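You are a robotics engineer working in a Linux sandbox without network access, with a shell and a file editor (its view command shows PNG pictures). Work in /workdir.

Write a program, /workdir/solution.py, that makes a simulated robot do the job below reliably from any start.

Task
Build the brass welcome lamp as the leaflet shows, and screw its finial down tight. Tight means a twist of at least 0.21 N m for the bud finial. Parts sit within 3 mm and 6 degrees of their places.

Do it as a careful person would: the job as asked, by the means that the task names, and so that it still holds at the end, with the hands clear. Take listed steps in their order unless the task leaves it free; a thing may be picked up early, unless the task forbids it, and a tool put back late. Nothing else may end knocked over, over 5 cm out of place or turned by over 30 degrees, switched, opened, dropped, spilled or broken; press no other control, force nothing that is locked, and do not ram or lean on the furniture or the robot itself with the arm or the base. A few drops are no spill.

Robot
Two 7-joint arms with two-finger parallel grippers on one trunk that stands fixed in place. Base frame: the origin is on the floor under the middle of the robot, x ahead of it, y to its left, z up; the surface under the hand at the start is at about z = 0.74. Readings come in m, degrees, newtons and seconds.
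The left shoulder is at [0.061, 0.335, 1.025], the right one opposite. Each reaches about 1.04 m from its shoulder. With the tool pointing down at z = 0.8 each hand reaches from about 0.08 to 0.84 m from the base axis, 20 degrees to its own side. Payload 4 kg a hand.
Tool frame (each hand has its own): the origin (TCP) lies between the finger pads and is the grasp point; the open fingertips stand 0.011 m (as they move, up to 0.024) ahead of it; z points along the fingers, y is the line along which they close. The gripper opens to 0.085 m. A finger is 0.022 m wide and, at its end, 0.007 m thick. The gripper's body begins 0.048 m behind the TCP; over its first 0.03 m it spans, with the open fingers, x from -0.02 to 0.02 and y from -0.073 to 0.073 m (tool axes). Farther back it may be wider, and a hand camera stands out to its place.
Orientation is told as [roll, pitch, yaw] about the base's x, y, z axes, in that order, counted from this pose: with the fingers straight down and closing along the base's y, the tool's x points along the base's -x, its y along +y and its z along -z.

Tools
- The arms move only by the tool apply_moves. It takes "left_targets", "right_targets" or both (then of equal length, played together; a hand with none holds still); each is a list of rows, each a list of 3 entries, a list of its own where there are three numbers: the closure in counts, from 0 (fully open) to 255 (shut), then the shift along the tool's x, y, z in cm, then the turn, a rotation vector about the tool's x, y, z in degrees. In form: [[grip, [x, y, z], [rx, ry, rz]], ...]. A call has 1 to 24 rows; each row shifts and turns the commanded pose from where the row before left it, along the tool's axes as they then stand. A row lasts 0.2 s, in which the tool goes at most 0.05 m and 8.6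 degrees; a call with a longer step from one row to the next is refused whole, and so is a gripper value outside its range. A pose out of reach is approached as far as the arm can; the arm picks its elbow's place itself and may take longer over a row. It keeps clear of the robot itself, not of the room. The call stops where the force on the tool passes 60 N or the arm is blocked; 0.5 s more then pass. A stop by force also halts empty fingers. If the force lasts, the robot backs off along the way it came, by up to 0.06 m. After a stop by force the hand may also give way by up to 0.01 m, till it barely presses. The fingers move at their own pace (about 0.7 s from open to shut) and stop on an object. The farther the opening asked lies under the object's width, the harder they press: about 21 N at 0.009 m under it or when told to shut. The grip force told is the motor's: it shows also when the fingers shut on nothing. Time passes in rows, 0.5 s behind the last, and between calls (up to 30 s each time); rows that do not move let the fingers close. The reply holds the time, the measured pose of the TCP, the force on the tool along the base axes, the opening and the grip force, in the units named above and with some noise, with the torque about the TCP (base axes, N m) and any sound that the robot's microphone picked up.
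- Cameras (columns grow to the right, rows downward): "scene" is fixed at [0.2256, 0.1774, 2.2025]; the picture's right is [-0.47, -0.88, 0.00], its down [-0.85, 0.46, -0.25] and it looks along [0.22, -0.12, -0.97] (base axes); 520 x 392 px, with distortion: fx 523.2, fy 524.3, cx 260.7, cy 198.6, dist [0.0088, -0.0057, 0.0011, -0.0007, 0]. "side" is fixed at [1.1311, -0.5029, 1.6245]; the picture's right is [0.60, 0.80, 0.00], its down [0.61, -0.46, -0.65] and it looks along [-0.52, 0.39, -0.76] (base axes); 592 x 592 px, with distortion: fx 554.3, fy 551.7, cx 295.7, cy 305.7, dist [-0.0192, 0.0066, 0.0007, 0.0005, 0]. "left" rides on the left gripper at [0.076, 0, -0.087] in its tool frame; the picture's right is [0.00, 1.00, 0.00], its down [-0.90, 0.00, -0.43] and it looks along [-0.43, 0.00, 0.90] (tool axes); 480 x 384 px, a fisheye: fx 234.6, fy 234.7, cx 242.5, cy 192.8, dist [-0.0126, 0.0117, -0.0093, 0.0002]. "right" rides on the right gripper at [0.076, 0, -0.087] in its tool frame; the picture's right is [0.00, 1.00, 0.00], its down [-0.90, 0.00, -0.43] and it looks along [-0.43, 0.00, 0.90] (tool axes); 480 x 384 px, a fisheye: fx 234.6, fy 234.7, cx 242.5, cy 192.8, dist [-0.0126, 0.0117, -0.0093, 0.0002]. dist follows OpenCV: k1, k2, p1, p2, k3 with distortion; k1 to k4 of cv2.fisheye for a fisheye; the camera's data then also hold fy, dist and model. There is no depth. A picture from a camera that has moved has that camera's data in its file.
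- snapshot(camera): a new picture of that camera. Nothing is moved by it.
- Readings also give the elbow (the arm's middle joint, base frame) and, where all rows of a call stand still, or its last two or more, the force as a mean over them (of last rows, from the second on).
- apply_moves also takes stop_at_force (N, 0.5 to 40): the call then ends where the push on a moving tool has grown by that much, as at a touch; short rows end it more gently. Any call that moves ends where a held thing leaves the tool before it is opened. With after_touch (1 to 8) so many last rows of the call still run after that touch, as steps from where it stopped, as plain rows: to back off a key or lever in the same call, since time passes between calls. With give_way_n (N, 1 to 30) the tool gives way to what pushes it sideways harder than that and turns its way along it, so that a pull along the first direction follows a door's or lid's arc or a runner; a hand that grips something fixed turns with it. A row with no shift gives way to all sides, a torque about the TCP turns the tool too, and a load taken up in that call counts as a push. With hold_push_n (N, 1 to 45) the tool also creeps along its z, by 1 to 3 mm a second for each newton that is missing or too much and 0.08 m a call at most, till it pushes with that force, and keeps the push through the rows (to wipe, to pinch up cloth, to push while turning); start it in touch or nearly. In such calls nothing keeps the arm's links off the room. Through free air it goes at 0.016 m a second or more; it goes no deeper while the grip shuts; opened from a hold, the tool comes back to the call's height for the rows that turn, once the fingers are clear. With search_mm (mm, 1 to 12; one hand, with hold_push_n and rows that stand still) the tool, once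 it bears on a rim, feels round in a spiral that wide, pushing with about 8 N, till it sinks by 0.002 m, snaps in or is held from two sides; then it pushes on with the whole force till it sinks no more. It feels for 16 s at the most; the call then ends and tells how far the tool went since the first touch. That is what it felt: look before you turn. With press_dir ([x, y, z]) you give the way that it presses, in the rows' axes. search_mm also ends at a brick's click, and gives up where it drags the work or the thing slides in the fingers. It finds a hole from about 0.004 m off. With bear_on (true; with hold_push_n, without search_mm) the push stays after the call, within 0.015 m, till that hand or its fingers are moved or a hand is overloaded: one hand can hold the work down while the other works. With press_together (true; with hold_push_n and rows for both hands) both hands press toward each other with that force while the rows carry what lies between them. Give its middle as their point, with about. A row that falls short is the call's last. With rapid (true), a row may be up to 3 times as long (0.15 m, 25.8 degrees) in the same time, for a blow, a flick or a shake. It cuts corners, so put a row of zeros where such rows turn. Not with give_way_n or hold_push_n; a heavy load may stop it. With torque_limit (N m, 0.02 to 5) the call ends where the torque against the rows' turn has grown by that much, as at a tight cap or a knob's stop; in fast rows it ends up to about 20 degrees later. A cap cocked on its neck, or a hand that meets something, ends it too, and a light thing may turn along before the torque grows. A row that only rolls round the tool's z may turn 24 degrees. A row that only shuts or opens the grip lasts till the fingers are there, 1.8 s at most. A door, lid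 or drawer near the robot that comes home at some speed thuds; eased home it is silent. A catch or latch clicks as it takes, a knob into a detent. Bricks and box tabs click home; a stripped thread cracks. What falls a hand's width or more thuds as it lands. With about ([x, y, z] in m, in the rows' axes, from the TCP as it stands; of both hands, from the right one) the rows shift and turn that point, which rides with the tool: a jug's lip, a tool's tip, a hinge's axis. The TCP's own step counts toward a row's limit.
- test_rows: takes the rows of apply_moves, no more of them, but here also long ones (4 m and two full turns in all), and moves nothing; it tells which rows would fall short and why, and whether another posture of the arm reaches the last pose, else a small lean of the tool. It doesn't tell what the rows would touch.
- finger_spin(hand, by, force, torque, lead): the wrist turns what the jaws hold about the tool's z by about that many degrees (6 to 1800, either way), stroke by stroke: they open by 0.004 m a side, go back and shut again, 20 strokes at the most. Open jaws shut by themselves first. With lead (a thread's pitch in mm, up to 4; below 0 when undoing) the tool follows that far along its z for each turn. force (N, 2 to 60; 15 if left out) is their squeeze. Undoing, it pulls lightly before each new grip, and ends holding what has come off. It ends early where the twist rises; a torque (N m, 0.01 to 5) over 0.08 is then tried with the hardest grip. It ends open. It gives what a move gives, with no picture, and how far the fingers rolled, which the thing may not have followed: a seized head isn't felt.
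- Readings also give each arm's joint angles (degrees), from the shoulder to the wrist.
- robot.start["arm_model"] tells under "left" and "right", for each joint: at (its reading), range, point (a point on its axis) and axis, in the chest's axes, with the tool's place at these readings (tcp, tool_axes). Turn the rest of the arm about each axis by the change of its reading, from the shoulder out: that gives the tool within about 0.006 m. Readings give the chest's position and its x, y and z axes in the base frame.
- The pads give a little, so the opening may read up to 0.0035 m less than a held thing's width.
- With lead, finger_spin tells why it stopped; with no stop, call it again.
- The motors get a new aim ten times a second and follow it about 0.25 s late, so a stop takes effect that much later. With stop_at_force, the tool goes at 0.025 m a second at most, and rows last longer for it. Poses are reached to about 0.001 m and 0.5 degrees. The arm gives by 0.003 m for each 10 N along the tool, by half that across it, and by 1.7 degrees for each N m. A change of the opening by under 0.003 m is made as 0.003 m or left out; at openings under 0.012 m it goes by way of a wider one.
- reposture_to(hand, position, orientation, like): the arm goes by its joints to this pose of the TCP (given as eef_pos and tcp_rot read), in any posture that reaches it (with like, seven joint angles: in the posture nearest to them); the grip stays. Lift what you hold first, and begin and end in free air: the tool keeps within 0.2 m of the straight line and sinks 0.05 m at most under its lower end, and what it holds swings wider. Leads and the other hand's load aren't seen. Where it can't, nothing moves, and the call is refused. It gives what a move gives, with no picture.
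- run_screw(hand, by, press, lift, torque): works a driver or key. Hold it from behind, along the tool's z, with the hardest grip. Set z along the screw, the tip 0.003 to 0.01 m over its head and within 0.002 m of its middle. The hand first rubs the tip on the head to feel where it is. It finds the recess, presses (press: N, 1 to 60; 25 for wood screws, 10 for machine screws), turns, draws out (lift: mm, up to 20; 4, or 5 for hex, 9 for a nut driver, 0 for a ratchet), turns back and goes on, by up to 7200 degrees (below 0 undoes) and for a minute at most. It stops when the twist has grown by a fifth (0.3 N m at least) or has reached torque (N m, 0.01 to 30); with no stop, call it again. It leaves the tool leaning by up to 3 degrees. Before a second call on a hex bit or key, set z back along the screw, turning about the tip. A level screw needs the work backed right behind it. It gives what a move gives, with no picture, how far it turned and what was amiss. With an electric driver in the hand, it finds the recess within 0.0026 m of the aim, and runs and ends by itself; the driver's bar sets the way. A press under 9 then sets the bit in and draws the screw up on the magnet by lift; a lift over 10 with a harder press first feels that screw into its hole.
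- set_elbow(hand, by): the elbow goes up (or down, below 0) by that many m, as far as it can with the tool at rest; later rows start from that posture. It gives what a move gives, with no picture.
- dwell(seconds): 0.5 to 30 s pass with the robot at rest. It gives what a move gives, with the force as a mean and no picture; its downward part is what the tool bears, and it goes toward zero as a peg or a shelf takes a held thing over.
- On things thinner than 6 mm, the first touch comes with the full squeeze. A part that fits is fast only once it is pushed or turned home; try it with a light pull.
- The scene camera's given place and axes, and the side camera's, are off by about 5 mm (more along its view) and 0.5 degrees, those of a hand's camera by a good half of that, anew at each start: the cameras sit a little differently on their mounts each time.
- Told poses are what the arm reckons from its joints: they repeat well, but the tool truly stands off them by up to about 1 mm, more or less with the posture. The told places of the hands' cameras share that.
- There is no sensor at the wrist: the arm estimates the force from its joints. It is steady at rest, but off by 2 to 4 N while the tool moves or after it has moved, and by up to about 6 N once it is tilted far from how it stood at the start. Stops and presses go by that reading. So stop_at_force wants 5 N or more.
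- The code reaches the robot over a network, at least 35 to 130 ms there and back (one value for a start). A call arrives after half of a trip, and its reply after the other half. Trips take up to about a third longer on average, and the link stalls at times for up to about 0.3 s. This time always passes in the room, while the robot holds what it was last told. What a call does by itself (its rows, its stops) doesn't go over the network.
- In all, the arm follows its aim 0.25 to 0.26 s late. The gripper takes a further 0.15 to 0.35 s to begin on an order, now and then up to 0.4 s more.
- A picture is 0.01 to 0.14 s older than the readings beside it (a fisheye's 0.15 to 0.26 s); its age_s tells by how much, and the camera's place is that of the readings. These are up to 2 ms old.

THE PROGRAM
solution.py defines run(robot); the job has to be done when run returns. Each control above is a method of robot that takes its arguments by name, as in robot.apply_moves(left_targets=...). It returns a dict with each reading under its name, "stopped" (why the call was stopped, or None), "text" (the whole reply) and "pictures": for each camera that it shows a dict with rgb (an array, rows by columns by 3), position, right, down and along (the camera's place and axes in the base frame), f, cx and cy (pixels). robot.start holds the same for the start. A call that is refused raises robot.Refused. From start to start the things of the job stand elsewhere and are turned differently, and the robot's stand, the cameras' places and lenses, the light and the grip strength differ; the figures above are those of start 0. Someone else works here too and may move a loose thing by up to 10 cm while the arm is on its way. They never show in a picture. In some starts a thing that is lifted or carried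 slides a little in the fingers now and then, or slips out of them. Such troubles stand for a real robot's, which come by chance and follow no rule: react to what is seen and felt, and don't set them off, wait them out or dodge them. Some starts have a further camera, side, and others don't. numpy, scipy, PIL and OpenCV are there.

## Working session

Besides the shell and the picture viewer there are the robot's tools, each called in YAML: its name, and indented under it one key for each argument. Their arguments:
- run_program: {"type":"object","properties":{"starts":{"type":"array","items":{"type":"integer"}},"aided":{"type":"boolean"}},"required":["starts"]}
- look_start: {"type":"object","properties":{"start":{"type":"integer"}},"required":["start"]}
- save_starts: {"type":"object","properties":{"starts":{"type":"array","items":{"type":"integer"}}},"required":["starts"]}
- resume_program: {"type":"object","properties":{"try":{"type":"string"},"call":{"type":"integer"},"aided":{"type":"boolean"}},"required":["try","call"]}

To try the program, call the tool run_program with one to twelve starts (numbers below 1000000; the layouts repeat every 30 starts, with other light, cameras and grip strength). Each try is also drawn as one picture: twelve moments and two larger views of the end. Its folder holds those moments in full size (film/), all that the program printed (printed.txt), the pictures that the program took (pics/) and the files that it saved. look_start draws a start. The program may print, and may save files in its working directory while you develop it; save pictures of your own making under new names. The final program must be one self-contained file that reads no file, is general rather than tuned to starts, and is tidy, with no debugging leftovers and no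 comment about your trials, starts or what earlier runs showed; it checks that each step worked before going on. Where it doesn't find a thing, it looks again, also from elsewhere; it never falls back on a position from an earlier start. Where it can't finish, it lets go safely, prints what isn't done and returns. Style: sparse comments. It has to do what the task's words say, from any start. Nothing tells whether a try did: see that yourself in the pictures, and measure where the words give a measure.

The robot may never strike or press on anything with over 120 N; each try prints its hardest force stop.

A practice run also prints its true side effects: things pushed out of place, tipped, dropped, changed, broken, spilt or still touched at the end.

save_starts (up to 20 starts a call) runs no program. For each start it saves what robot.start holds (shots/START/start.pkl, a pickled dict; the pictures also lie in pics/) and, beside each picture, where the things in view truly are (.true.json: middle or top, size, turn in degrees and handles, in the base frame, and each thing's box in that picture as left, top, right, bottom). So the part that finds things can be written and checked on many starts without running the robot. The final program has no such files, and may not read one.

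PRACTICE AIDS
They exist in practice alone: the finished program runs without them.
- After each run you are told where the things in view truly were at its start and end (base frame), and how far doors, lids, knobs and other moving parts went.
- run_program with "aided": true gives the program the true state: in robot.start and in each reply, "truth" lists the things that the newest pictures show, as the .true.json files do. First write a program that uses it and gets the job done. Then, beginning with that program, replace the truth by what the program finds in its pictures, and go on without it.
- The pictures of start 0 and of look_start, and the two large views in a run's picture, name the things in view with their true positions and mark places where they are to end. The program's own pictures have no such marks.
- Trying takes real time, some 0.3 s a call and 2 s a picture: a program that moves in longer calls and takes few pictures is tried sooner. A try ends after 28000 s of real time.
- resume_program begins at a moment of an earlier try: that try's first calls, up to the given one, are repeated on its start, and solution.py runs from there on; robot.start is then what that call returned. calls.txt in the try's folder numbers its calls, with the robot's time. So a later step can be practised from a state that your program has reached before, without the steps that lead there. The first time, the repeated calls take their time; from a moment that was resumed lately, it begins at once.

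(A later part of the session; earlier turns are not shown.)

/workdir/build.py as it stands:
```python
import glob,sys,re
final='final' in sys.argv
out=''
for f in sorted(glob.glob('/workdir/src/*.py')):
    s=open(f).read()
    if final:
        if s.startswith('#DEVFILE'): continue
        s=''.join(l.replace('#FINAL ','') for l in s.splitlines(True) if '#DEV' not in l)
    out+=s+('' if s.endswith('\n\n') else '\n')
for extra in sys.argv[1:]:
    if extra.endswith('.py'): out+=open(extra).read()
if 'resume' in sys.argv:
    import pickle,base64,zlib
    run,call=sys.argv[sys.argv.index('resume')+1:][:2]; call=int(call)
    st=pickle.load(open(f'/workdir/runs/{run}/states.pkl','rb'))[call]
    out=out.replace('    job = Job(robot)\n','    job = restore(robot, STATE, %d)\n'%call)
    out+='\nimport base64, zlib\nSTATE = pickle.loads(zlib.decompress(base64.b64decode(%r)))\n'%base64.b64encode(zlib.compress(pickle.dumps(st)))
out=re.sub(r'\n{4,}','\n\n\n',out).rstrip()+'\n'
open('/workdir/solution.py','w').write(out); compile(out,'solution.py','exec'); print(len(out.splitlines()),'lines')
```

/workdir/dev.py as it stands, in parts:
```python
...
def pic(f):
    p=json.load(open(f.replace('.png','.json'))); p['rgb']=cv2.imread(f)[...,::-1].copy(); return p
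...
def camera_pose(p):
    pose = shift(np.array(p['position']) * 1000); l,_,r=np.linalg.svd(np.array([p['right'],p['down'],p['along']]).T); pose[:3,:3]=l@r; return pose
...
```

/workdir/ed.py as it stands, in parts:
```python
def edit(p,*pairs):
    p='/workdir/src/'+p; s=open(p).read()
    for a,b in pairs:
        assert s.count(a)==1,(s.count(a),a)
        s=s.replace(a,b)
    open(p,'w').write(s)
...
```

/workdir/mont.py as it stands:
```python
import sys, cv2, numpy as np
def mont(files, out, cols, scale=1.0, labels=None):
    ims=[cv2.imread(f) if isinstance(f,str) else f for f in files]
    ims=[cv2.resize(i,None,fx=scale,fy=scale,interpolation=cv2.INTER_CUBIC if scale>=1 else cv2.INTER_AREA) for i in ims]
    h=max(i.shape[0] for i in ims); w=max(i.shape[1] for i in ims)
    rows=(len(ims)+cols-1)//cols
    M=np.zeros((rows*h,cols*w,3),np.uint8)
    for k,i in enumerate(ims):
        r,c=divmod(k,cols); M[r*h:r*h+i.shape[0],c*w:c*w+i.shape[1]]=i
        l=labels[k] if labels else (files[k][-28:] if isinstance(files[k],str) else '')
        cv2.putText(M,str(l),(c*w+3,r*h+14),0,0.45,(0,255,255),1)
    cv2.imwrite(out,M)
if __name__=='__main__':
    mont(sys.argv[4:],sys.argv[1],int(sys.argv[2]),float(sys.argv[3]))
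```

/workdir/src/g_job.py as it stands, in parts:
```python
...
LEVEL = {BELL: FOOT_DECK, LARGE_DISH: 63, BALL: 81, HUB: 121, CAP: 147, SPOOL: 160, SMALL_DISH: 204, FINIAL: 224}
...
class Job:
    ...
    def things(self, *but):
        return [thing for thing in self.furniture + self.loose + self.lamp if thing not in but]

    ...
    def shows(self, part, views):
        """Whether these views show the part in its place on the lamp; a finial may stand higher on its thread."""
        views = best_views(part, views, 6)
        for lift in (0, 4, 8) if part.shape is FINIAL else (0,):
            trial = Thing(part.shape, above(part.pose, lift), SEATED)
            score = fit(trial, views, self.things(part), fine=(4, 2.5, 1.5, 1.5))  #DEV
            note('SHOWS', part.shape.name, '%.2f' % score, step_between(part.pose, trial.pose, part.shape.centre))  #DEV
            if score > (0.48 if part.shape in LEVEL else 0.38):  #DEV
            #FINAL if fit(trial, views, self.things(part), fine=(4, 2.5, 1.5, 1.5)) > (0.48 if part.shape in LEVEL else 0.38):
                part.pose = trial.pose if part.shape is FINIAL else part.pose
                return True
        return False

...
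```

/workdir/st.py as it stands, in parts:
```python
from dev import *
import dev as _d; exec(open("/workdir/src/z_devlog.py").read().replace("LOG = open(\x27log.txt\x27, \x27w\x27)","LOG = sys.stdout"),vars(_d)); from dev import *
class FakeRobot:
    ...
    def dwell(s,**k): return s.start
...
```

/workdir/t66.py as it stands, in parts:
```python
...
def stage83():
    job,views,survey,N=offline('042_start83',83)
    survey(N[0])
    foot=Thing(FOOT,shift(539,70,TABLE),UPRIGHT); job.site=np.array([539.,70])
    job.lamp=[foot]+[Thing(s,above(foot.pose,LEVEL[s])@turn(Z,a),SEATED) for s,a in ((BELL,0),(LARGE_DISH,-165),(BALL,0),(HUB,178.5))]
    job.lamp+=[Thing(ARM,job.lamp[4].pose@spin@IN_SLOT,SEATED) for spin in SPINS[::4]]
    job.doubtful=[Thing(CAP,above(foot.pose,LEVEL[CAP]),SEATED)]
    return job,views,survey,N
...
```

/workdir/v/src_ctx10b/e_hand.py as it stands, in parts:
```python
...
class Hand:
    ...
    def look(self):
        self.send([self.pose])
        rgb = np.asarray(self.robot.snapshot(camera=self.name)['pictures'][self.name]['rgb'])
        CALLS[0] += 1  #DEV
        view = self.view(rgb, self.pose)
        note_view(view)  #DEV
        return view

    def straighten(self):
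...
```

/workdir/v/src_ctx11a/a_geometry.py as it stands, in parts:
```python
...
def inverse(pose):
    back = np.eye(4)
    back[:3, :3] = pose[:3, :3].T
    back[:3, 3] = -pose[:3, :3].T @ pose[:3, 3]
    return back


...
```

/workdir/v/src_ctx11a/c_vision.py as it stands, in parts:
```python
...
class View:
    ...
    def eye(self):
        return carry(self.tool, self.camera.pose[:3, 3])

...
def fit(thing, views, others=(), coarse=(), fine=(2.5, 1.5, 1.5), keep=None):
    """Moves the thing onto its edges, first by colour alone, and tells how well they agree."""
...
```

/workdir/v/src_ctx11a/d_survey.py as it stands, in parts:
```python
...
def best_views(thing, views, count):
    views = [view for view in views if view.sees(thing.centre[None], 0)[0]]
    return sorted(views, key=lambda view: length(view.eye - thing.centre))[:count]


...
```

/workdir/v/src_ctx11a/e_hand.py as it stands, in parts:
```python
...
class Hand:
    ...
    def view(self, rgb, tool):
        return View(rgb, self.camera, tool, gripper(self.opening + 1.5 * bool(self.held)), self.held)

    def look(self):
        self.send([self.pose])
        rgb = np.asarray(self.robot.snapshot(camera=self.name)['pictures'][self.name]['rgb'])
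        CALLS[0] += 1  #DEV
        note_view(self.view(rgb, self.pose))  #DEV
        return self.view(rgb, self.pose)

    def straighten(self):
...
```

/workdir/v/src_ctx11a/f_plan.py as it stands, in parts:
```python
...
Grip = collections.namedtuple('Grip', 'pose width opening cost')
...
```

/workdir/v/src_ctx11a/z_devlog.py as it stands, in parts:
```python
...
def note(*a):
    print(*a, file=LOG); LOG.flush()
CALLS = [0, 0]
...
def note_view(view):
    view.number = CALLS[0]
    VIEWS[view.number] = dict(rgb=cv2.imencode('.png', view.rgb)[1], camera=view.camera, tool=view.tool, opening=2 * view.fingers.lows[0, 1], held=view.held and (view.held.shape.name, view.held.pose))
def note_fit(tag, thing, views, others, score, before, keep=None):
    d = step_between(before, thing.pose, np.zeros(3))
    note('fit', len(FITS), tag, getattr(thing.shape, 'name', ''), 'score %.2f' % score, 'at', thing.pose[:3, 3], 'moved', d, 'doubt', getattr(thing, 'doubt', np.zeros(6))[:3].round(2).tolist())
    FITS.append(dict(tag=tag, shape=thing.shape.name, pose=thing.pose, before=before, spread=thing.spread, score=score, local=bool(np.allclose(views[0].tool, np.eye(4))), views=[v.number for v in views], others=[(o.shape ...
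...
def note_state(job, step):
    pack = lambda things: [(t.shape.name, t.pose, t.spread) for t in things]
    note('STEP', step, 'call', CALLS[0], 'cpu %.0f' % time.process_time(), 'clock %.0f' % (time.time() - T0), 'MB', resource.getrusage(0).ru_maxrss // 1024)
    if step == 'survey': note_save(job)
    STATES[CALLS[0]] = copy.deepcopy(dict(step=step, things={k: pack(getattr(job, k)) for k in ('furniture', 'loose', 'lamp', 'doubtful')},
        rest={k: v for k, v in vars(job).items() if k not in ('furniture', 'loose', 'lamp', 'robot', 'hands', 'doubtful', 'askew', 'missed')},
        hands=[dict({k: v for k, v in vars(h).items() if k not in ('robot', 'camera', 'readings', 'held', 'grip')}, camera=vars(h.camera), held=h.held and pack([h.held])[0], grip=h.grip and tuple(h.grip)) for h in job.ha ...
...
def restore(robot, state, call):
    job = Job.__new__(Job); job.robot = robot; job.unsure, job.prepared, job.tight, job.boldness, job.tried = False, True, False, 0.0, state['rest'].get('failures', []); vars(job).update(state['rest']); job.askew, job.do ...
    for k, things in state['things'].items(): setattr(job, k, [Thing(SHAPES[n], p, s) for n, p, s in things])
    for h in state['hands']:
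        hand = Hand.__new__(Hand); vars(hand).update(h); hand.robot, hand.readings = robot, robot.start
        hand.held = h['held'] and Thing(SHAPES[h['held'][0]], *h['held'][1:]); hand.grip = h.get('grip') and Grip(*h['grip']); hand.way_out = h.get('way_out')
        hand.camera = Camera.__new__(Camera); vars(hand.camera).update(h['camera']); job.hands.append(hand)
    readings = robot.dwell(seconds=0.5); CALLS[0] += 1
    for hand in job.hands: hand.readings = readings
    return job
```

```bash
cd /workdir; python3 - <<'E'
import cv2
from mont import mont
P='runs/042_start83/pics/'
mont([cv2.imread(P+f'{n}_left.png')[130:330,130:350] for n in (722,727,731,734,737)],'v/m83.png',5,1.4,[722,727,731,734,737])
E
for r in runs/03[2-8]* runs/04[01]*; do awk -v r=${r#runs/} '/^STEP/{s=$2" "$3} /^fit/{ if (s=="hub cap" && $3=="check_hold") l=l" "$7"|"$0"\n"} END{printf "%s", ""}' $r/log.txt; done; awk '/^STEP/{s=$2" "$3} s=="hub cap"' runs/040_start71/log.txt | head -36 | cut -c1-210
```

```text
STEP hub cap call 928 cpu 358 clock 1842 MB 305
ADD hub cap [550.3 344.1 747.1] left [63.  73.   0.3] cost 0.53 way [0. 0. 1.]
 .929 l appl 24  t1356 [ 550.9  329.4 1049.7] F [-0.5  0.5 -2.3] w19.5 M [0.04, -0.06, 0.33] q [  7  38  16  60 -32 104 -48] [ 15  38   0  59 -24 101 -54]  
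 .930 l appl 8  t1358 [550.4 346.1 822.8] F [-0.6  1.1 -0.6] w19.5 M [0.11, -0.19, 0.26] q [  9  51  16  81 -39  76 -34] [ 18  51   0  81 -28  70 -42]  
 .931 l appl 1  t1360 [550.2 346.1 822.8] F [-0.2  0.7 -1.3] w73.3 M [0.1, -0.13, 0.24] q [  9  51  16  81 -39  75 -34] [ 18  51   0  81 -28  70 -42]  
 .932 l appl 2  t1361 [569.4 339.7 823.4] F [ 0.   0.7 -1.4] w73.3 M [0.01, -0.09, 0.29] q [  9  53  16  77 -39  77 -36] [ 17  52   0  76 -28  72 -44]  
 .933 l appl 1  t1362 [569.2 340.  823.4] F [ 0.   0.6 -1.3] w73.3 M [0.03, -0.09, 0.28] q [  9  53  16  77 -39  77 -36] [ 17  52   0  76 -28  72 -44]  
 .935 l appl 4  t1363 [530.9 351.7 822.8] F [ 0.8  1.4 -2. ] w73.3 M [-0.11, -0.06, 0.28] q [ 10  49  16  85 -39  74 -32] [ 19  49   0  85 -28  69 -40]  
 .936 l appl 1  t1364 [531.1 351.7 822.8] F [ 0.7  1.4 -2.1] w73.3 M [-0.12, -0.07, 0.27] q [ 10  49  16  85 -39  74 -32] [ 19  49   0  84 -28  69 -40]  
fit 172 grasp hub cap score 0.79 at [550.6 344.4 740.2] moved [ 0.3  0.3  0.1 -0.   0.   0. ] doubt [0.23, 0.34, 0.33]
fit 173 confirm hub cap score 0.79 at [550.6 344.5 740.3] moved [ 0.   0.1  0.1 -0.   0.   0. ] doubt [0.23, 0.34, 0.33]
 .938 l appl 3  t1365 [551.  344.3 823. ] F [-0.1  1.9 -1.8] w73.3 M [-0.33, -0.05, 0.32] q [  9  51  16  81 -39  75 -34] [ 18  51   0  81 -28  70 -42]  
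 .939 l appl 11 {'stop_at_force': 8} t1368 [550.5 345.8 769.8] F [-0.8  0.6 -3. ] w73.3 M [-0.05, -0.14, 0.35] q [ 10  56  15  82 -40  70 -31] [ 18  56   0  82 -29  65 -39]  
 .940 l appl 4 {'stop_at_force': 6} t1369 [550.9 345.5 765.1] F [ 0.1  2.1 -1.5] w73.3 M [-0.08, -0.06, 0.34] q [ 10  56  16  82 -42  70 -30] [ 18  56   0  82 -30  64 -39]  
 .941 l appl 1  t1370 [551.  345.6 765.4] F [ 0.2  2.1 -1.4] w73.3 M [-0.08, -0.07, 0.3] q [ 10  56  16  82 -42  70 -30] [ 18  56   0  82 -30  64 -39]  
fit 174 confirm hub cap score 0.70 at [550.6 344.5 740.4] moved [ 0.   0.1  0.1 -0.   0.   0. ] doubt [0.2, 0.31, 0.25]
 .943 l appl 1  t1371 [551.1 345.5 762.8] F [ 0.   1.3 -1.5] w73.3 M [-0.01, -0.14, 0.35] q [ 10  57  16  82 -42  70 -30] [ 18  56   0  82 -30  64 -39]  
 .944 l appl 1  t1372 [551.1 345.3 762.8] F [-1.2  1.  -1. ] w62.0 M [0.15, -0.29, 0.4] q [ 10  57  15  82 -42  70 -30] [ 18  56   0  81 -30  64 -39]  
 .945 l appl 8  t1374 [550.9 344.6 823.6] F [-0.2 -0.5 -3.8] w62.0 M [0.08, -0.15, 0.23] q [  9  51  16  81 -39  76 -34] [ 18  51   0  80 -28  70 -42]  
 .946 l appl 1  t1375 [551.  344.6 823.2] F [-0.1 -0.3 -3.7] w62.0 M [0.08, -0.13, 0.22] q [  9  51  16  81 -39  76 -34] [ 18  51   0  80 -28  70 -42]  
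fit 175 check_hold hub cap score 0.75 at [11.3  0.  19.6] moved [ 0.1  0.3  0.1 -0.1 -0.5  0.1] doubt [0.19, 0.34, 0.23]
fit 176 check_hold hub cap score 0.58 at [12.  -0.1 20.5] moved [ 0.8  0.1  1.1  0.   1.8 -0. ] doubt [0.61, 0.38, 1.03]
fit 177 check_hold hub cap score 0.75 at [11.3  0.1 19.6] moved [ 0.   0.1  0.  -0.1 -0.1  0. ] doubt [0.19, 0.35, 0.23]
 .948 l appl 17  t1379 [ 546.3   69.4 1011.2] F [ 0.5  0.8 -1.6] w51.1 M [-0.22, 0.01, 0.2] q [-20  35  15  73 -40  81 -72] [-11  35   0  73 -32  77 -78] row 16 (left hand): the held thing left the tool 
SETBACK the left hand lost what it held 
STEP hub cap call 1003 cpu 398 clock 1949 MB 333
SET ASIDE hub cap [542.1 111.3 771.5] to [554.9 312.8] left (63, 77.0, 0.9694214876033058) can_add tilt 90 90
 .1004 r appl 14  t1479 [ 379.7 -478.4 1109.2] F [-1.   1.3  0.3] w84.6 M [-0.07, -0.11, -0.12]   
 .1005 r repo 0  t1479 [ 380.5 -479.9 1110.6] F [-0.7  0.   0. ] w84.6 M [0.13, -0.1, -0.14]   
 .1006 l appl 16  t1483 [554.2 174.7 816.4] F [-0.4  1.2 -0.3] w85.0 M [0.09, -0.08, 0.42]   
 .1007 l appl 1  t1484 [554.1 174.8 816. ] F [-0.7  0.5 -0.2] w77.2 M [0.16, -0.11, 0.44]   
 .1008 l appl 2  t1485 [574.2 175.8 816.4] F [-1.7  1.4 -1.1] w77.2 M [-0.08, -0.17, 0.5]   
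 .1009 l appl 1  t1486 [574.1 175.9 816.7] F [-1.8  1.5 -1.1] w77.2 M [-0.08, -0.18, 0.52]   
 .1011 l appl 4  t1488 [534.9 174.3 816.1] F [-0.7  1.  -0.5] w77.2 M [0.2, -0.13, 0.47]   
 .1012 l appl 1  t1488 [534.8 174.2 815.6] F [-0.7  1.  -0.6] w77.2 M [0.15, -0.13, 0.49]   
fit 178 grasp hub cap score 0.25 at [540.1 120.5 771.4] moved [-1.9  2.2 -0.  -0.  -0.  -0.7] doubt [0.57, 1.28, 0.35]
```

View /workdir/v/m83.png

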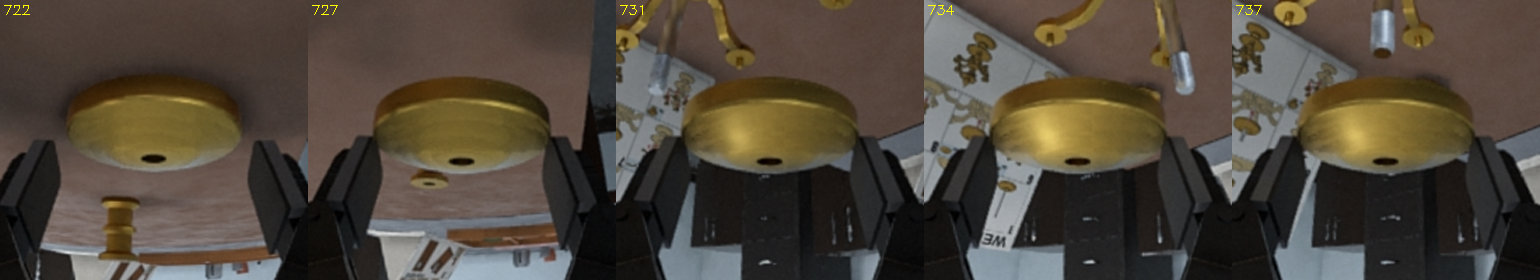

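```bash
cd /workdir; python3 - <<'E'
from ed import *
edit('g_job.py',("""        views = best_views(part, views, 6)
        for lift in""","""        views, least = best_views(part, views, 6), 0.48 if part.shape in LEVEL else 0.38
        for lift in"""),
("""            if score > (0.48 if part.shape in LEVEL else 0.38):  #DEV
            #FINAL if fit(trial, views, self.things(part), fine=(4, 2.5, 1.5, 1.5)) > (0.48 if part.shape in LEVEL else 0.38):
""","""            if score > least:  #DEV
            #FINAL if fit(trial, views, self.things(part), fine=(4, 2.5, 1.5, 1.5)) > least:
"""))
edit('z_devlog.py',("    readings = robot.dwell(seconds=0.5)","    note('RESUMED', robot.start.get('text'))\n    readings = robot.dwell(seconds=0.5)"))
E
cat > t69.py <<'E'
from t66 import *
job,views,survey,N=stage83()
h=job.hands[0]; p=pic('runs/042_start83/pics/737_left.png'); h.way_out=camera_pose(p)@inverse(h.camera.told); h.grip=Grip(np.eye(4),63,73,0); h.asked=51
job.unsure,job.prepared=True,False
dev.CALLS[0]=693; dev.note_save=lambda j:None; dev.note_state(job,'survey')
pickle.dump(dev.STATES,open('runs/042_start83/states.pkl','wb'))
E
python3 t69.py | tail -1; python3 build.py resume 042_start83 693
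```

```text
STEP survey call 693 cpu 76 clock 76 MB 268Traceback (most recent call last):
  File "/workdir/t69.py", line 6, in <module>
    pickle.dump(dev.STATES,open('runs/042_start83/states.pkl','wb'))
    ~~~~~~~~~~~^^^^^^^^^^^^^^^^^^^^^^^^^^^^^^^^^^^^^^^^^^^^^^^^^^^^^
AttributeError: Can't get local object 'offline.<locals>.survey.<locals>.<lambda>'
Traceback (most recent call last):
  File "/workdir/build.py", line 15, in <module>
    st=pickle.load(open(f'/workdir/runs/{run}/states.pkl','rb'))[call]
       ~~~~~~~~~~~^^^^^^^^^^^^^^^^^^^^^^^^^^^^^^^^^^^^^^^^^^^^^^
EOFError: Ran out of input
```

resume_program:
  try: "042_start83"
  call: 693

```text
start 83: the program crashed; ended at 1001 s after 0 calls; force stops 0; side effects: none; picture: runs/044_start83/film.png
truly, at the start (base frame, m): lamp foot middle [0.602, 0.097, 0.858], turned -91.0 degrees; bell sleeve middle [0.595, 0.537, 0.758], turned 176.0 degrees; large drip dish middle [0.595, 0.303, 0.749], turned -164.0 degrees; ball sleeve middle [0.74, 0.065, 0.76], turned -10.0 degrees; arm hub middle [0.428, 0.389, 0.752], turned 173.0 degrees; lamp arm middle [0.385, -0.039, 0.75], turned -95.0 degrees; oil cup middle [0.648, -0.101, 0.753], turned 95.0 degrees; lamp arm middle [0.538, -0.048, 0.75], turned 102.0 degrees; oil cup middle [0.736, -0.047, 0.753], turned 112.0 degrees; lamp arm middle [0.628, -0.28, 0.75], turned -121.0 degrees; oil cup middle [0.769, -0.342, 0.753], turned -115.0 degrees; lamp arm middle [0.577, -0.361, 0.75], turned 169.0 degrees; oil cup middle [0.666, -0.026, 0.753], turned -148.0 degrees; lamp arm middle [0.47, -0.402, 0.75], turned 94.0 degrees; oil cup middle [0.612, -0.186, 0.753], turned 119.0 degrees; lamp arm middle [0.657, -0.392, 0.75],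 turned -97.0 degrees
truly, at the end (base frame, m): lamp foot middle [0.539, 0.07, 0.858], turned -97.0 degrees; bell sleeve middle [0.54, 0.071, 0.785], turned 116.0 degrees; large drip dish middle [0.538, 0.07, 0.812], turned -165.0 degrees; ball sleeve middle [0.539, 0.07, 0.841], turned -19.0 degrees; arm hub middle [0.539, 0.071, 0.873], turned 179.0 degrees; lamp arm middle [0.507, 0.02, 0.882], turned -121.0 degrees; oil cup middle [0.648, -0.101, 0.753], turned 95.0 degrees; lamp arm middle [0.598, 0.069, 0.882], turned -1.0 degrees; oil cup middle [0.736, -0.047, 0.753], turned 112.0 degrees; lamp arm middle [0.479, 0.073, 0.882], turned 179.0 degrees; oil cup middle [0.769, -0.342, 0.753], turned -115.0 degrees; lamp arm middle [0.567, 0.019, 0.882], turned -61.0 degrees; oil cup middle [0.666, -0.026, 0.753], turned -148.0 degrees; lamp arm middle [0.51, 0.123, 0.882], turned 119.0 degrees; oil cup middle [0.612, -0.186, 0.753], turned 119.0 degrees; lamp arm middle [0.57, 0.121, 0.882], turned 59.0 degrees
Traceback (most recent call last):
  File "solution.py", line 2138, in run
    job = Job(robot)
  File "solution.py", line 1467, in __init__
    self.hands = [Hand(robot, 'left'), Hand(robot, 'right')]
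                  ~~~~^^^^^^^^^^^^^^^
  File "solution.py", line 926, in __init__
    self.camera = Camera(robot.start['pictures'][name], self.pose)
                         ~~~~~~~~~~~~~~~~~~~~~~~^^^^^^
KeyError: 'left'
```

```bash
cd /workdir; sed -i 's/^job.unsure,job.prepared=True,False/job.unsure,job.prepared=True,False; del job.sweep/' t69.py; python3 t69.py | tail -1; python3 build.py resume 042_start83 693
```

```text
STEP survey call 693 cpu 77 clock 77 MB 268
2243 lines
```

resume_program:
  try: "042_start83"
  call: 693

```text
start 83: the program crashed; ended at 1117 s after 69 calls; force stops 0; side effects: none; picture: runs/045_start83/film.png
truly, at the start (base frame, m): lamp foot middle [0.602, 0.097, 0.858], turned -91.0 degrees; bell sleeve middle [0.595, 0.537, 0.758], turned 176.0 degrees; large drip dish middle [0.595, 0.303, 0.749], turned -164.0 degrees; ball sleeve middle [0.74, 0.065, 0.76], turned -10.0 degrees; arm hub middle [0.428, 0.389, 0.752], turned 173.0 degrees; lamp arm middle [0.385, -0.039, 0.75], turned -95.0 degrees; oil cup middle [0.648, -0.101, 0.753], turned 95.0 degrees; lamp arm middle [0.538, -0.048, 0.75], turned 102.0 degrees; oil cup middle [0.736, -0.047, 0.753], turned 112.0 degrees; lamp arm middle [0.628, -0.28, 0.75], turned -121.0 degrees; oil cup middle [0.769, -0.342, 0.753], turned -115.0 degrees; lamp arm middle [0.577, -0.361, 0.75], turned 169.0 degrees; oil cup middle [0.666, -0.026, 0.753], turned -148.0 degrees; lamp arm middle [0.47, -0.402, 0.75], turned 94.0 degrees; oil cup middle [0.612, -0.186, 0.753], turned 119.0 degrees; lamp arm middle [0.657, -0.392, 0.75], turned -97.0 degrees
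truly, at the end (base frame, m): lamp foot middle [0.539, 0.07, 0.858], turned -97.0 degrees; bell sleeve middle [0.54, 0.071, 0.785], turned 116.0 degrees; large drip dish middle [0.538, 0.07, 0.812], turned -165.0 degrees; ball sleeve middle [0.539, 0.07, 0.841], turned -19.0 degrees; arm hub middle [0.539, 0.071, 0.873], turned 179.0 degrees; lamp arm middle [0.508, 0.02, 0.882], turned -122.0 degrees; oil cup middle [0.648, -0.101, 0.753], turned 95.0 degrees; lamp arm middle [0.598, 0.069, 0.882], turned -1.0 degrees; oil cup middle [0.736, -0.047, 0.753], turned 112.0 degrees; lamp arm middle [0.479, 0.072, 0.882], turned 178.0 degrees; oil cup middle [0.769, -0.342, 0.753], turned -115.0 degrees; lamp arm middle [0.567, 0.018, 0.882], turned -61.0 degrees; oil cup middle [0.666, -0.026, 0.753], turned -148.0 degrees; lamp arm middle [0.51, 0.123, 0.882], turned 119.0 degrees; oil cup middle [0.612, -0.186, 0.753], turned 119.0 degrees; lamp arm middle [0.57, 0.121, 0.882], turned 58.0 degrees
Traceback (most recent call last):
  File "solution.py", line 2180, in run
    job.build()
    ~~~~~~~~~^^
  File "solution.py", line 2156, in build
    self.advance()
    ~~~~~~~~~~~~^^
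  File "solution.py", line 2145, in advance
    self.add(STEPS[len(self.lamp) - 1])
    ~~~~~~~~^^^^^^^^^^^^^^^^^^^^^^^^^^^
  File "solution.py", line 2082, in add
    if not self.pick(plan):
           ~~~~~~~~~^^^^^^
  File "solution.py", line 1699, in pick
    if not self.grasp(plan):
           ~~~~~~~~~~^^^^^^
  File "solution.py", line 1678, in grasp
    score = self.measure(part, views, 0.1, others, coarse=(8, 5, 3, 3))
  File "solution.py", line 1625, in measure
    note_fit(sys._getframe(1).f_code.co_name, thing, views, others, score, before)  #DEV
    ~~~~~~~~^^^^^^^^^^^^^^^^^^^^^^^^^^^^^^^^^^^^^^^^^^^^^^^^^^^^^^^^^^^^^^^^^^^^^^
  File "solution.py", line 2214, in note_fit
    FITS.append(dict(tag=tag, shape=thing.shape.name, pose=thing.pose, before=before, spread=thing.spread, score=score, local=bool(np.allclose(views[0].tool, np.eye(4))), views=[v.number for v in views], others=[(o.shape.name, o.pose) for o in others if hasattr(o.shape, 'name')]))
                                                                                                                                                                                  ^^^^^^^^
AttributeError: 'View' object has no attribute 'number'
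```

```bash
cd /workdir; python3 - <<'E'
from ed import *
edit('e_hand.py',("""        note_view(self.view(rgb, self.pose))  #DEV
        return self.view(rgb, self.pose)
""","""        return note_view(self.view(rgb, self.pose))  #DEV
        #FINAL return self.view(rgb, self.pose)
"""))
edit('z_devlog.py',("def note_fit(","    return view\ndef note_fit("))
E
sed -n 1,14p runs/045_start83/log.txt | cut -c1-300; grep "SHOWS\|^ADD\|^STEP" runs/045_start83/log.txt; python3 build.py resume 042_start83 693
```

```text
RESUMED time: 1000.6
left_eef_pos: [0.5415, 0.0646, 0.9664]
left_tcp_rot: [-0.8, -31.4, 44.6]
left_ft_force: [5.0, -4.8, 0.0]
left_moment: [-0.87, -0.72, -0.32]
left_width: 0.0504
left_gripper_force: 9.9
left_joint angles: [29.3, 38.3, -28.9, 80.6, 50.5, 76.4, 64.5]
left_elbow: [0.2881, 0.2089, 1.357]
right_eef_pos: [0.3801, -0.48, 1.1095]
right_tcp_rot: [0.3, -0.1, -179.8]
right_ft_force: [0.0, 1.0, 0.2]
right_moment: [0.03, -0.17, 0.0]
right_width: 0.0196
STEP survey call 694 cpu 1 clock 2 MB 178
SHOWS arm 0.66 [ 0.1  0.5 -1.1  0.2 -0.5  0.6]
SHOWS arm 0.73 [ 0.4  0.1  0.4  0.3  0.  -0.2]
SHOWS arm 0.68 [ 1.   0.6 -1.1  0.6  0.4 -0.3]
SHOWS arm 0.69 [ 0.6  1.3 -1.1 -0.2  1.  -0.1]
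SHOWS arm 0.65 [ 0.8  0.5  0.  -0.9  0.6 -0. ]
SHOWS arm 0.70 [ 0.3  0.3 -1.3 -0.3 -0.1  0.2]
SHOWS hub cap 0.74 [ 1.   0.4 -0.5  0.1 -0.1  0. ]
STEP spool sleeve call 750 cpu 27 clock 58 MB 263
ADD spool sleeve [450.1 283.3 762.7] left [28.  42.   0.1] cost 0.31 way [0. 0. 1.]
2244 lines
```

```bash
cd /workdir; sed -n 15,26p runs/045_start83/log.txt | cut -c1-400; for r in runs/040*; do awk '/^STEP/{s=$2" "$3} s=="hub cap" && /stop_at_force.: 9/' $r/log.txt | cut -c1-150; done
```

```text
right_gripper_force: 0.0
right_joint angles: [-24.8, 5.4, 0.2, 89.1, 0.3, 85.5, 25.2]
right_elbow: [0.0941, -0.3521, 1.4441]
left joints allow a turn about the tool's z of: [120.0, -320.0]
chest position: [0.0001, -0.0001, 1.0247]
chest axes: [[1.0, 0.0, -0.0001], [0.0, 1.0, 0.0003], [0.0001, -0.0003, 1.0]]
stopped in row 8 (left hand): the force on the tool changed by as much as was asked; the commanded pose now lies on the row's line, as far along as the tool got
STEP survey call 694 cpu 1 clock 2 MB 178
 .695 l appl 1  t1003 [539.3  70.1 963.8] F [-1.7  0.6 -1.2] w72.5 M [-0.17, -0.47, -0.04] q [-29  38 -29  81  50  77  65] [-46  35   0  82  34  68  76]  
 .696 l appl 5  t1005 [ 555.1   88.  1014.1] F [-0.5  0.5 -1.1] w72.5 M [-0.14, -0.17, -0.08] q [-26  35 -29  76  48  81  72] [-43  32   0  77  33  72  82]  
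 .697 l appl 1  t1006 [ 554.2   88.7 1013.5] F [-0.7  0.3 -0.5] w85.1 M [-0.17, -0.13, -0.18] q [-26  35 -29  77  48  81  72] [-43  32   0  78  33  72  81]  
 .698 l appl 16  t1010 [ 478.2  563.8 1046.3] F [ 0.   0.7 -0.7] w85.1 M [-0.06, -0.03, -0.01] q [ 42  25 -21  76   9  81 112] [ 29  24   0  76   0  80 119]  
 .624 l appl 16 {'stop_at_force': 9} t882 [493.4 126.9 914.7] F [ 4.2  1.7 -1.9] w63.6 M [0.23, -0.14, 0.09]   
 .682 l appl 16 {'stop_at_force': 9} t984 [555.6 -11.8 913.1] F [0.7 1.6 0.8] w63.9 M [0.24, -0.41, 0.13] q [-29  50  21  63 -46  83 -62] [-19  50   0
 .651 l appl 16 {'stop_at_force': 9} t880 [552.   39.5 914.6] F [-2.2 -4.7 -0.4] w62.1 M [0.11, 0.28, 0.37] q [-34  44 -23  78  50  73  62] [-47  42  
 .607 l appl 16 {'stop_at_force': 9} t810 [566.3  -5.5 913.9] F [-2.2  1.6 -2.4] w62.8 M [0.14, -0.28, 0.53] q [ -8  47 -21  72 -18  60 -88] [-18  45 
 .776 l appl 16 {'stop_at_force': 9} t1155 [499.   47.4 913.9] F [ 0.3  0.8 -2.1] w62.1 M [0.12, -0.3, -0.03]   
 .689 l appl 16 {'stop_at_force': 9} t985 [584.   -3.8 914.8] F [-1.   4.1 -2. ] w62.0 M [-0.07, -0.37, -0.13]   
 .716 l appl 16 {'stop_at_force': 9} t1011 [ 487.8 -125.4  914.9] F [ 1.1  2.5 -0.2] w64.0 M [0.15, -0.23, -0.03]   
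 .955 l appl 16 {'stop_at_force': 9} t1434 [524.9  98.4 914.4] F [ 2.9  4.4 -2. ] w62.8 M [0.07, -0.2, 0.09]   
 .789 l appl 16 {'stop_at_force': 9} t1148 [584.8 -13.1 917.7] F [ 1.7  4.2 -1.1] w61.7 M [-0.01, 0.05, 0.07]   
 .730 l appl 17 {'stop_at_force': 9} t1027 [536.9  66.7 912.4] F [1.6 3.6 0. ] w63.5 M [0.21, -0.03, -0.21]   
 .658 l appl 16 {'stop_at_force': 9} t938 [569.3  38.  913.6] F [3.1 3.2 2. ] w61.9 M [0.42, 0.0, 0.0]   
```

resume_program:
  try: "042_start83"
  call: 693

```text
start 83: the program ran to its end; ended at 2100 s after 642 calls; force stops 0; side effects: none; picture: runs/046_start83/film.png
truly, at the start (base frame, m): lamp foot middle [0.602, 0.097, 0.858], turned -91.0 degrees; bell sleeve middle [0.595, 0.537, 0.758], turned 176.0 degrees; large drip dish middle [0.595, 0.303, 0.749], turned -164.0 degrees; ball sleeve middle [0.74, 0.065, 0.76], turned -10.0 degrees; arm hub middle [0.428, 0.389, 0.752], turned 173.0 degrees; lamp arm middle [0.385, -0.039, 0.75], turned -95.0 degrees; oil cup middle [0.648, -0.101, 0.753], turned 95.0 degrees; lamp arm middle [0.538, -0.048, 0.75], turned 102.0 degrees; oil cup middle [0.736, -0.047, 0.753], turned 112.0 degrees; lamp arm middle [0.628, -0.28, 0.75], turned -121.0 degrees; oil cup middle [0.769, -0.342, 0.753], turned -115.0 degrees; lamp arm middle [0.577, -0.361, 0.75], turned 169.0 degrees; oil cup middle [0.666, -0.026, 0.753], turned -148.0 degrees; lamp arm middle [0.47, -0.402, 0.75], turned 94.0 degrees; oil cup middle [0.612, -0.186, 0.753], turned 119.0 degrees; lamp arm middle [0.657, -0.392, 0.75], turned -97.0 degrees
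truly, at the end (base frame, m): lamp foot middle [0.539, 0.07, 0.858], turned -97.0 degrees; bell sleeve middle [0.54, 0.071, 0.785], turned 115.0 degrees; large drip dish middle [0.538, 0.07, 0.812], turned -165.0 degrees; ball sleeve middle [0.539, 0.07, 0.841], turned -19.0 degrees; arm hub middle [0.539, 0.071, 0.873], turned 178.0 degrees; lamp arm middle [0.508, 0.02, 0.883], turned -122.0 degrees; oil cup middle [0.586, 0.146, 0.906], turned 19.0 degrees; lamp arm middle [0.598, 0.069, 0.883], turned -2.0 degrees; oil cup middle [0.496, 0.148, 0.906], turned 82.0 degrees; lamp arm middle [0.48, 0.072, 0.883], turned 178.0 degrees; oil cup middle [0.582, -0.007, 0.906], turned -71.0 degrees; lamp arm middle [0.567, 0.019, 0.883], turned -61.0 degrees; oil cup middle [0.627, 0.068, 0.906], turned -150.0 degrees; lamp arm middle [0.511, 0.123, 0.883], turned 118.0 degrees; oil cup middle [0.45, 0.074, 0.906], turned 120.0 degrees; lamp arm middle [0.57, 0.121, 0.883], turned 58.0 degrees
Looking again: the finial turns without coming tight
The lamp is built and its finial is tight.
```

```bash
cd /workdir; awk '/^STEP/{s=$2} s=="finial"||s=="survey"&&seen{print; seen=1}' runs/046_start83/log.txt | grep -v "SECOND\|^survey" | sed 's/ q \[.*\] \[[^]]*\]//' | cut -c1-330 | sed -n '18,50p'; grep -n "SHOWS finial\|^STEP\|SETBACK" runs/046_start83/log.txt | cut -c1-100 | sed -n 1,16p
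```

```text
fit 25 grasp finial score 0.59 at [426.3  68.5 755. ] moved [-0.2  0.6 -0.8 -0.7  0.1  1.2] doubt [0.43, 1.4, 0.48]
fit 26 confirm finial score 0.60 at [426.8  68.8 755.1] moved [ 0.5  0.4  0.1  0.9 -0.1 -1.3] doubt [0.38, 1.37, 0.46]
 .860 l appl 3  t1237 [412.4  -5.5 805.1] F [ 1.3  0.9 -0.7] w45.9 M [0.03, 0.17, 0.19]  
 .861 l appl 11 {'stop_at_force': 8} t1240 [420.4  34.2 769.9] F [ 1.3  0.3 -2. ] w45.9 M [0.14, 0.02, -0.01]  
 .862 l appl 4 {'stop_at_force': 6} t1241 [421.1  37.9 767. ] F [ 1.5  0.6 -0.7] w45.9 M [-0.14, 0.13, 0.0]  
 .863 l appl 1  t1242 [421.1  37.7 767.1] F [ 1.7  0.5 -0.7] w45.9 M [-0.12, 0.16, 0.02]  
fit 27 confirm finial score 0.65 at [426.7  68.6 755.2] moved [-0.1 -0.2  0.1  0.7 -0.1  0.4] doubt [0.23, 0.74, 0.23]
 .865 l appl 1  t1243 [421.4  38.8 765.7] F [ 1.1 -0.2 -0.8] w45.9 M [0.0, 0.1, 0.08]  
 .866 l appl 1  t1244 [421.3  38.8 765.7] F [ 0.5 -0.5 -0.8] w31.9 M [0.15, 0.15, -0.01]  
 .867 l appl 8  t1246 [412.3  -5.8 804.9] F [ 0.7  1.  -2. ] w31.9 M [-0.21, 0.13, 0.01]  
 .868 l appl 1  t1247 [412.3  -5.7 804.4] F [ 0.7  1.2 -1.8] w31.9 M [-0.24, 0.13, 0.02]  
fit 28 check_hold finial score 0.85 at [-11.4   0.1  30. ] moved [ 0.1 -0.   0.1  0.1  0.1  0.1] doubt [0.2, 0.2, 0.22]
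fit 29 check_hold finial score 0.85 at [-10.7   0.   30.6] moved [ 0.8 -0.1  0.6  0.2  2.5  0.2] doubt [0.51, 0.21, 0.68]
fit 30 check_hold finial score 0.85 at [-11.4   0.1  30. ] moved [ 0.  -0.  -0.   0.1  0.   0. ] doubt [0.2, 0.2, 0.22]
 .870 l appl 24  t1253 [524.7 281.8 896.8] F [-1.5  1.2 -1.4] w31.9 M [-0.06, -0.04, 0.02]  
 .871 l appl 3  t1254 [523.7 281.3 828.2] F [-1.1  1.2 -0.9] w31.9 M [-0.05, -0.15, 0.05]  
 .872 l appl 1  t1255 [523.8 281.5 828.6] F [-1.   1.5 -1. ] w31.9 M [-0.16, -0.1, 0.02]  
fit 31 check_hold finial score 0.86 at [-11.3   0.1  30.1] moved [0.1 0.  0.1 0.  0.1 0. ] doubt [0.2, 0.2, 0.22]
fit 32 check_hold finial score 0.86 at [-11.    0.2  30.2] moved [ 0.3  0.1  0.2 -0.2  0.8 -0.2] doubt [0.58, 0.21, 0.76]
fit 33 check_hold finial score 0.86 at [-11.3   0.1  30.1] moved [ 0. -0.  0.  0.  0.  0.] doubt [0.2, 0.2, 0.22]
 .874 l appl 1  t1256 [524.1 282.1 829.6] F [-1.1  1.5 -1.2] w31.9 M [-0.23, -0.11, 0.1]  
 .875 l appl 11 {'stop_at_force': 8} t1259 [524.1 281.7 774.8] F [-1.   2.2 -1.9] w31.9 M [-0.06, -0.13, -0.01]  
 .876 l appl 7 {'stop_at_force': 5} t1261 [524.6 282.1 770.3] F [-1.8  1.6  1.8] w31.9 M [-0.19, -0.06, 0.18]  
 .877 l appl 1  t1262 [524.2 281.5 768.7] F [-1.3  1.1  0.8] w46.5 M [-0.1, -0.07, 0.22]  
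 .878 l appl 6  t1264 [523.5 282.6 829.3] F [-0.6  2.  -0.9] w46.5 M [-0.37, 0.08, 0.15]  
 .879 l appl 1  t1265 [523.4 282.6 829.8] F [-0.4  2.  -0.9] w46.5 M [-0.32, 0.05, 0.14]  
fit 34 put_down finial score 0.86 at [524.2 270.9 740. ] moved [ 0.4  0.8 -0.   0.  -0.  -0. ] doubt [0.26, 0.26, 0.39]
STEP finial call 880 cpu 37 clock 168 MB 263
ADD finial [524.2 270.9 764. ] left [32. 46.  0.] cost 0.17 way [0. 0. 1.]
 .881 l appl 15  t1269 [524.6 270.1 834.4] F [-0.1  0.8 -1.1] w46.5 M [-0.26, -0.07, -0.1]  
 .882 l appl 1  t1270 [524.4 270.1 834.5] F [-0.3  1.  -1.3] w46.5 M [-0.28, -0.07, -0.11]  
 .883 l appl 2  t1270 [524.9 249.5 834.1] F [-0.7  1.   0.3] w46.5 M [-0.34, 0.07, -0.28]  
 .884 l appl 1  t1271 [525.  249.8 834.1] F [-0.5  0.6  0.3] w46.5 M [-0.29, 0.08, -0.27]  
22:STEP survey call 694 cpu 1 clock 2 MB 179
78:STEP spool sleeve call 750 cpu 31 clock 66 MB 263
134:STEP small dish call 798 cpu 32 clock 105 MB 263
188:STEP finial call 843 cpu 33 clock 140 MB 263
198:STEP finial call 851 cpu 35 clock 147 MB 263
233:STEP finial call 880 cpu 37 clock 168 MB 263
290:SETBACK the finial turns without coming tight 
291:STEP survey call 930 cpu 38 clock 383 MB 263
336:SHOWS finial 0.58 [-0.4 -0.5  0.3  0.2 -0.   0. ]
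338:STEP oil cup call 986 cpu 64 clock 441 MB 276
368:STEP oil cup call 1015 cpu 65 clock 504 MB 276
424:STEP oil cup call 1063 cpu 66 clock 537 MB 276
476:STEP oil cup call 1107 cpu 66 clock 566 MB 276
525:STEP oil cup call 1148 cpu 67 clock 599 MB 276
580:STEP oil cup call 1195 cpu 70 clock 642 MB 276
630:STEP oil cup call 1237 cpu 73 clock 679 MB 276
```

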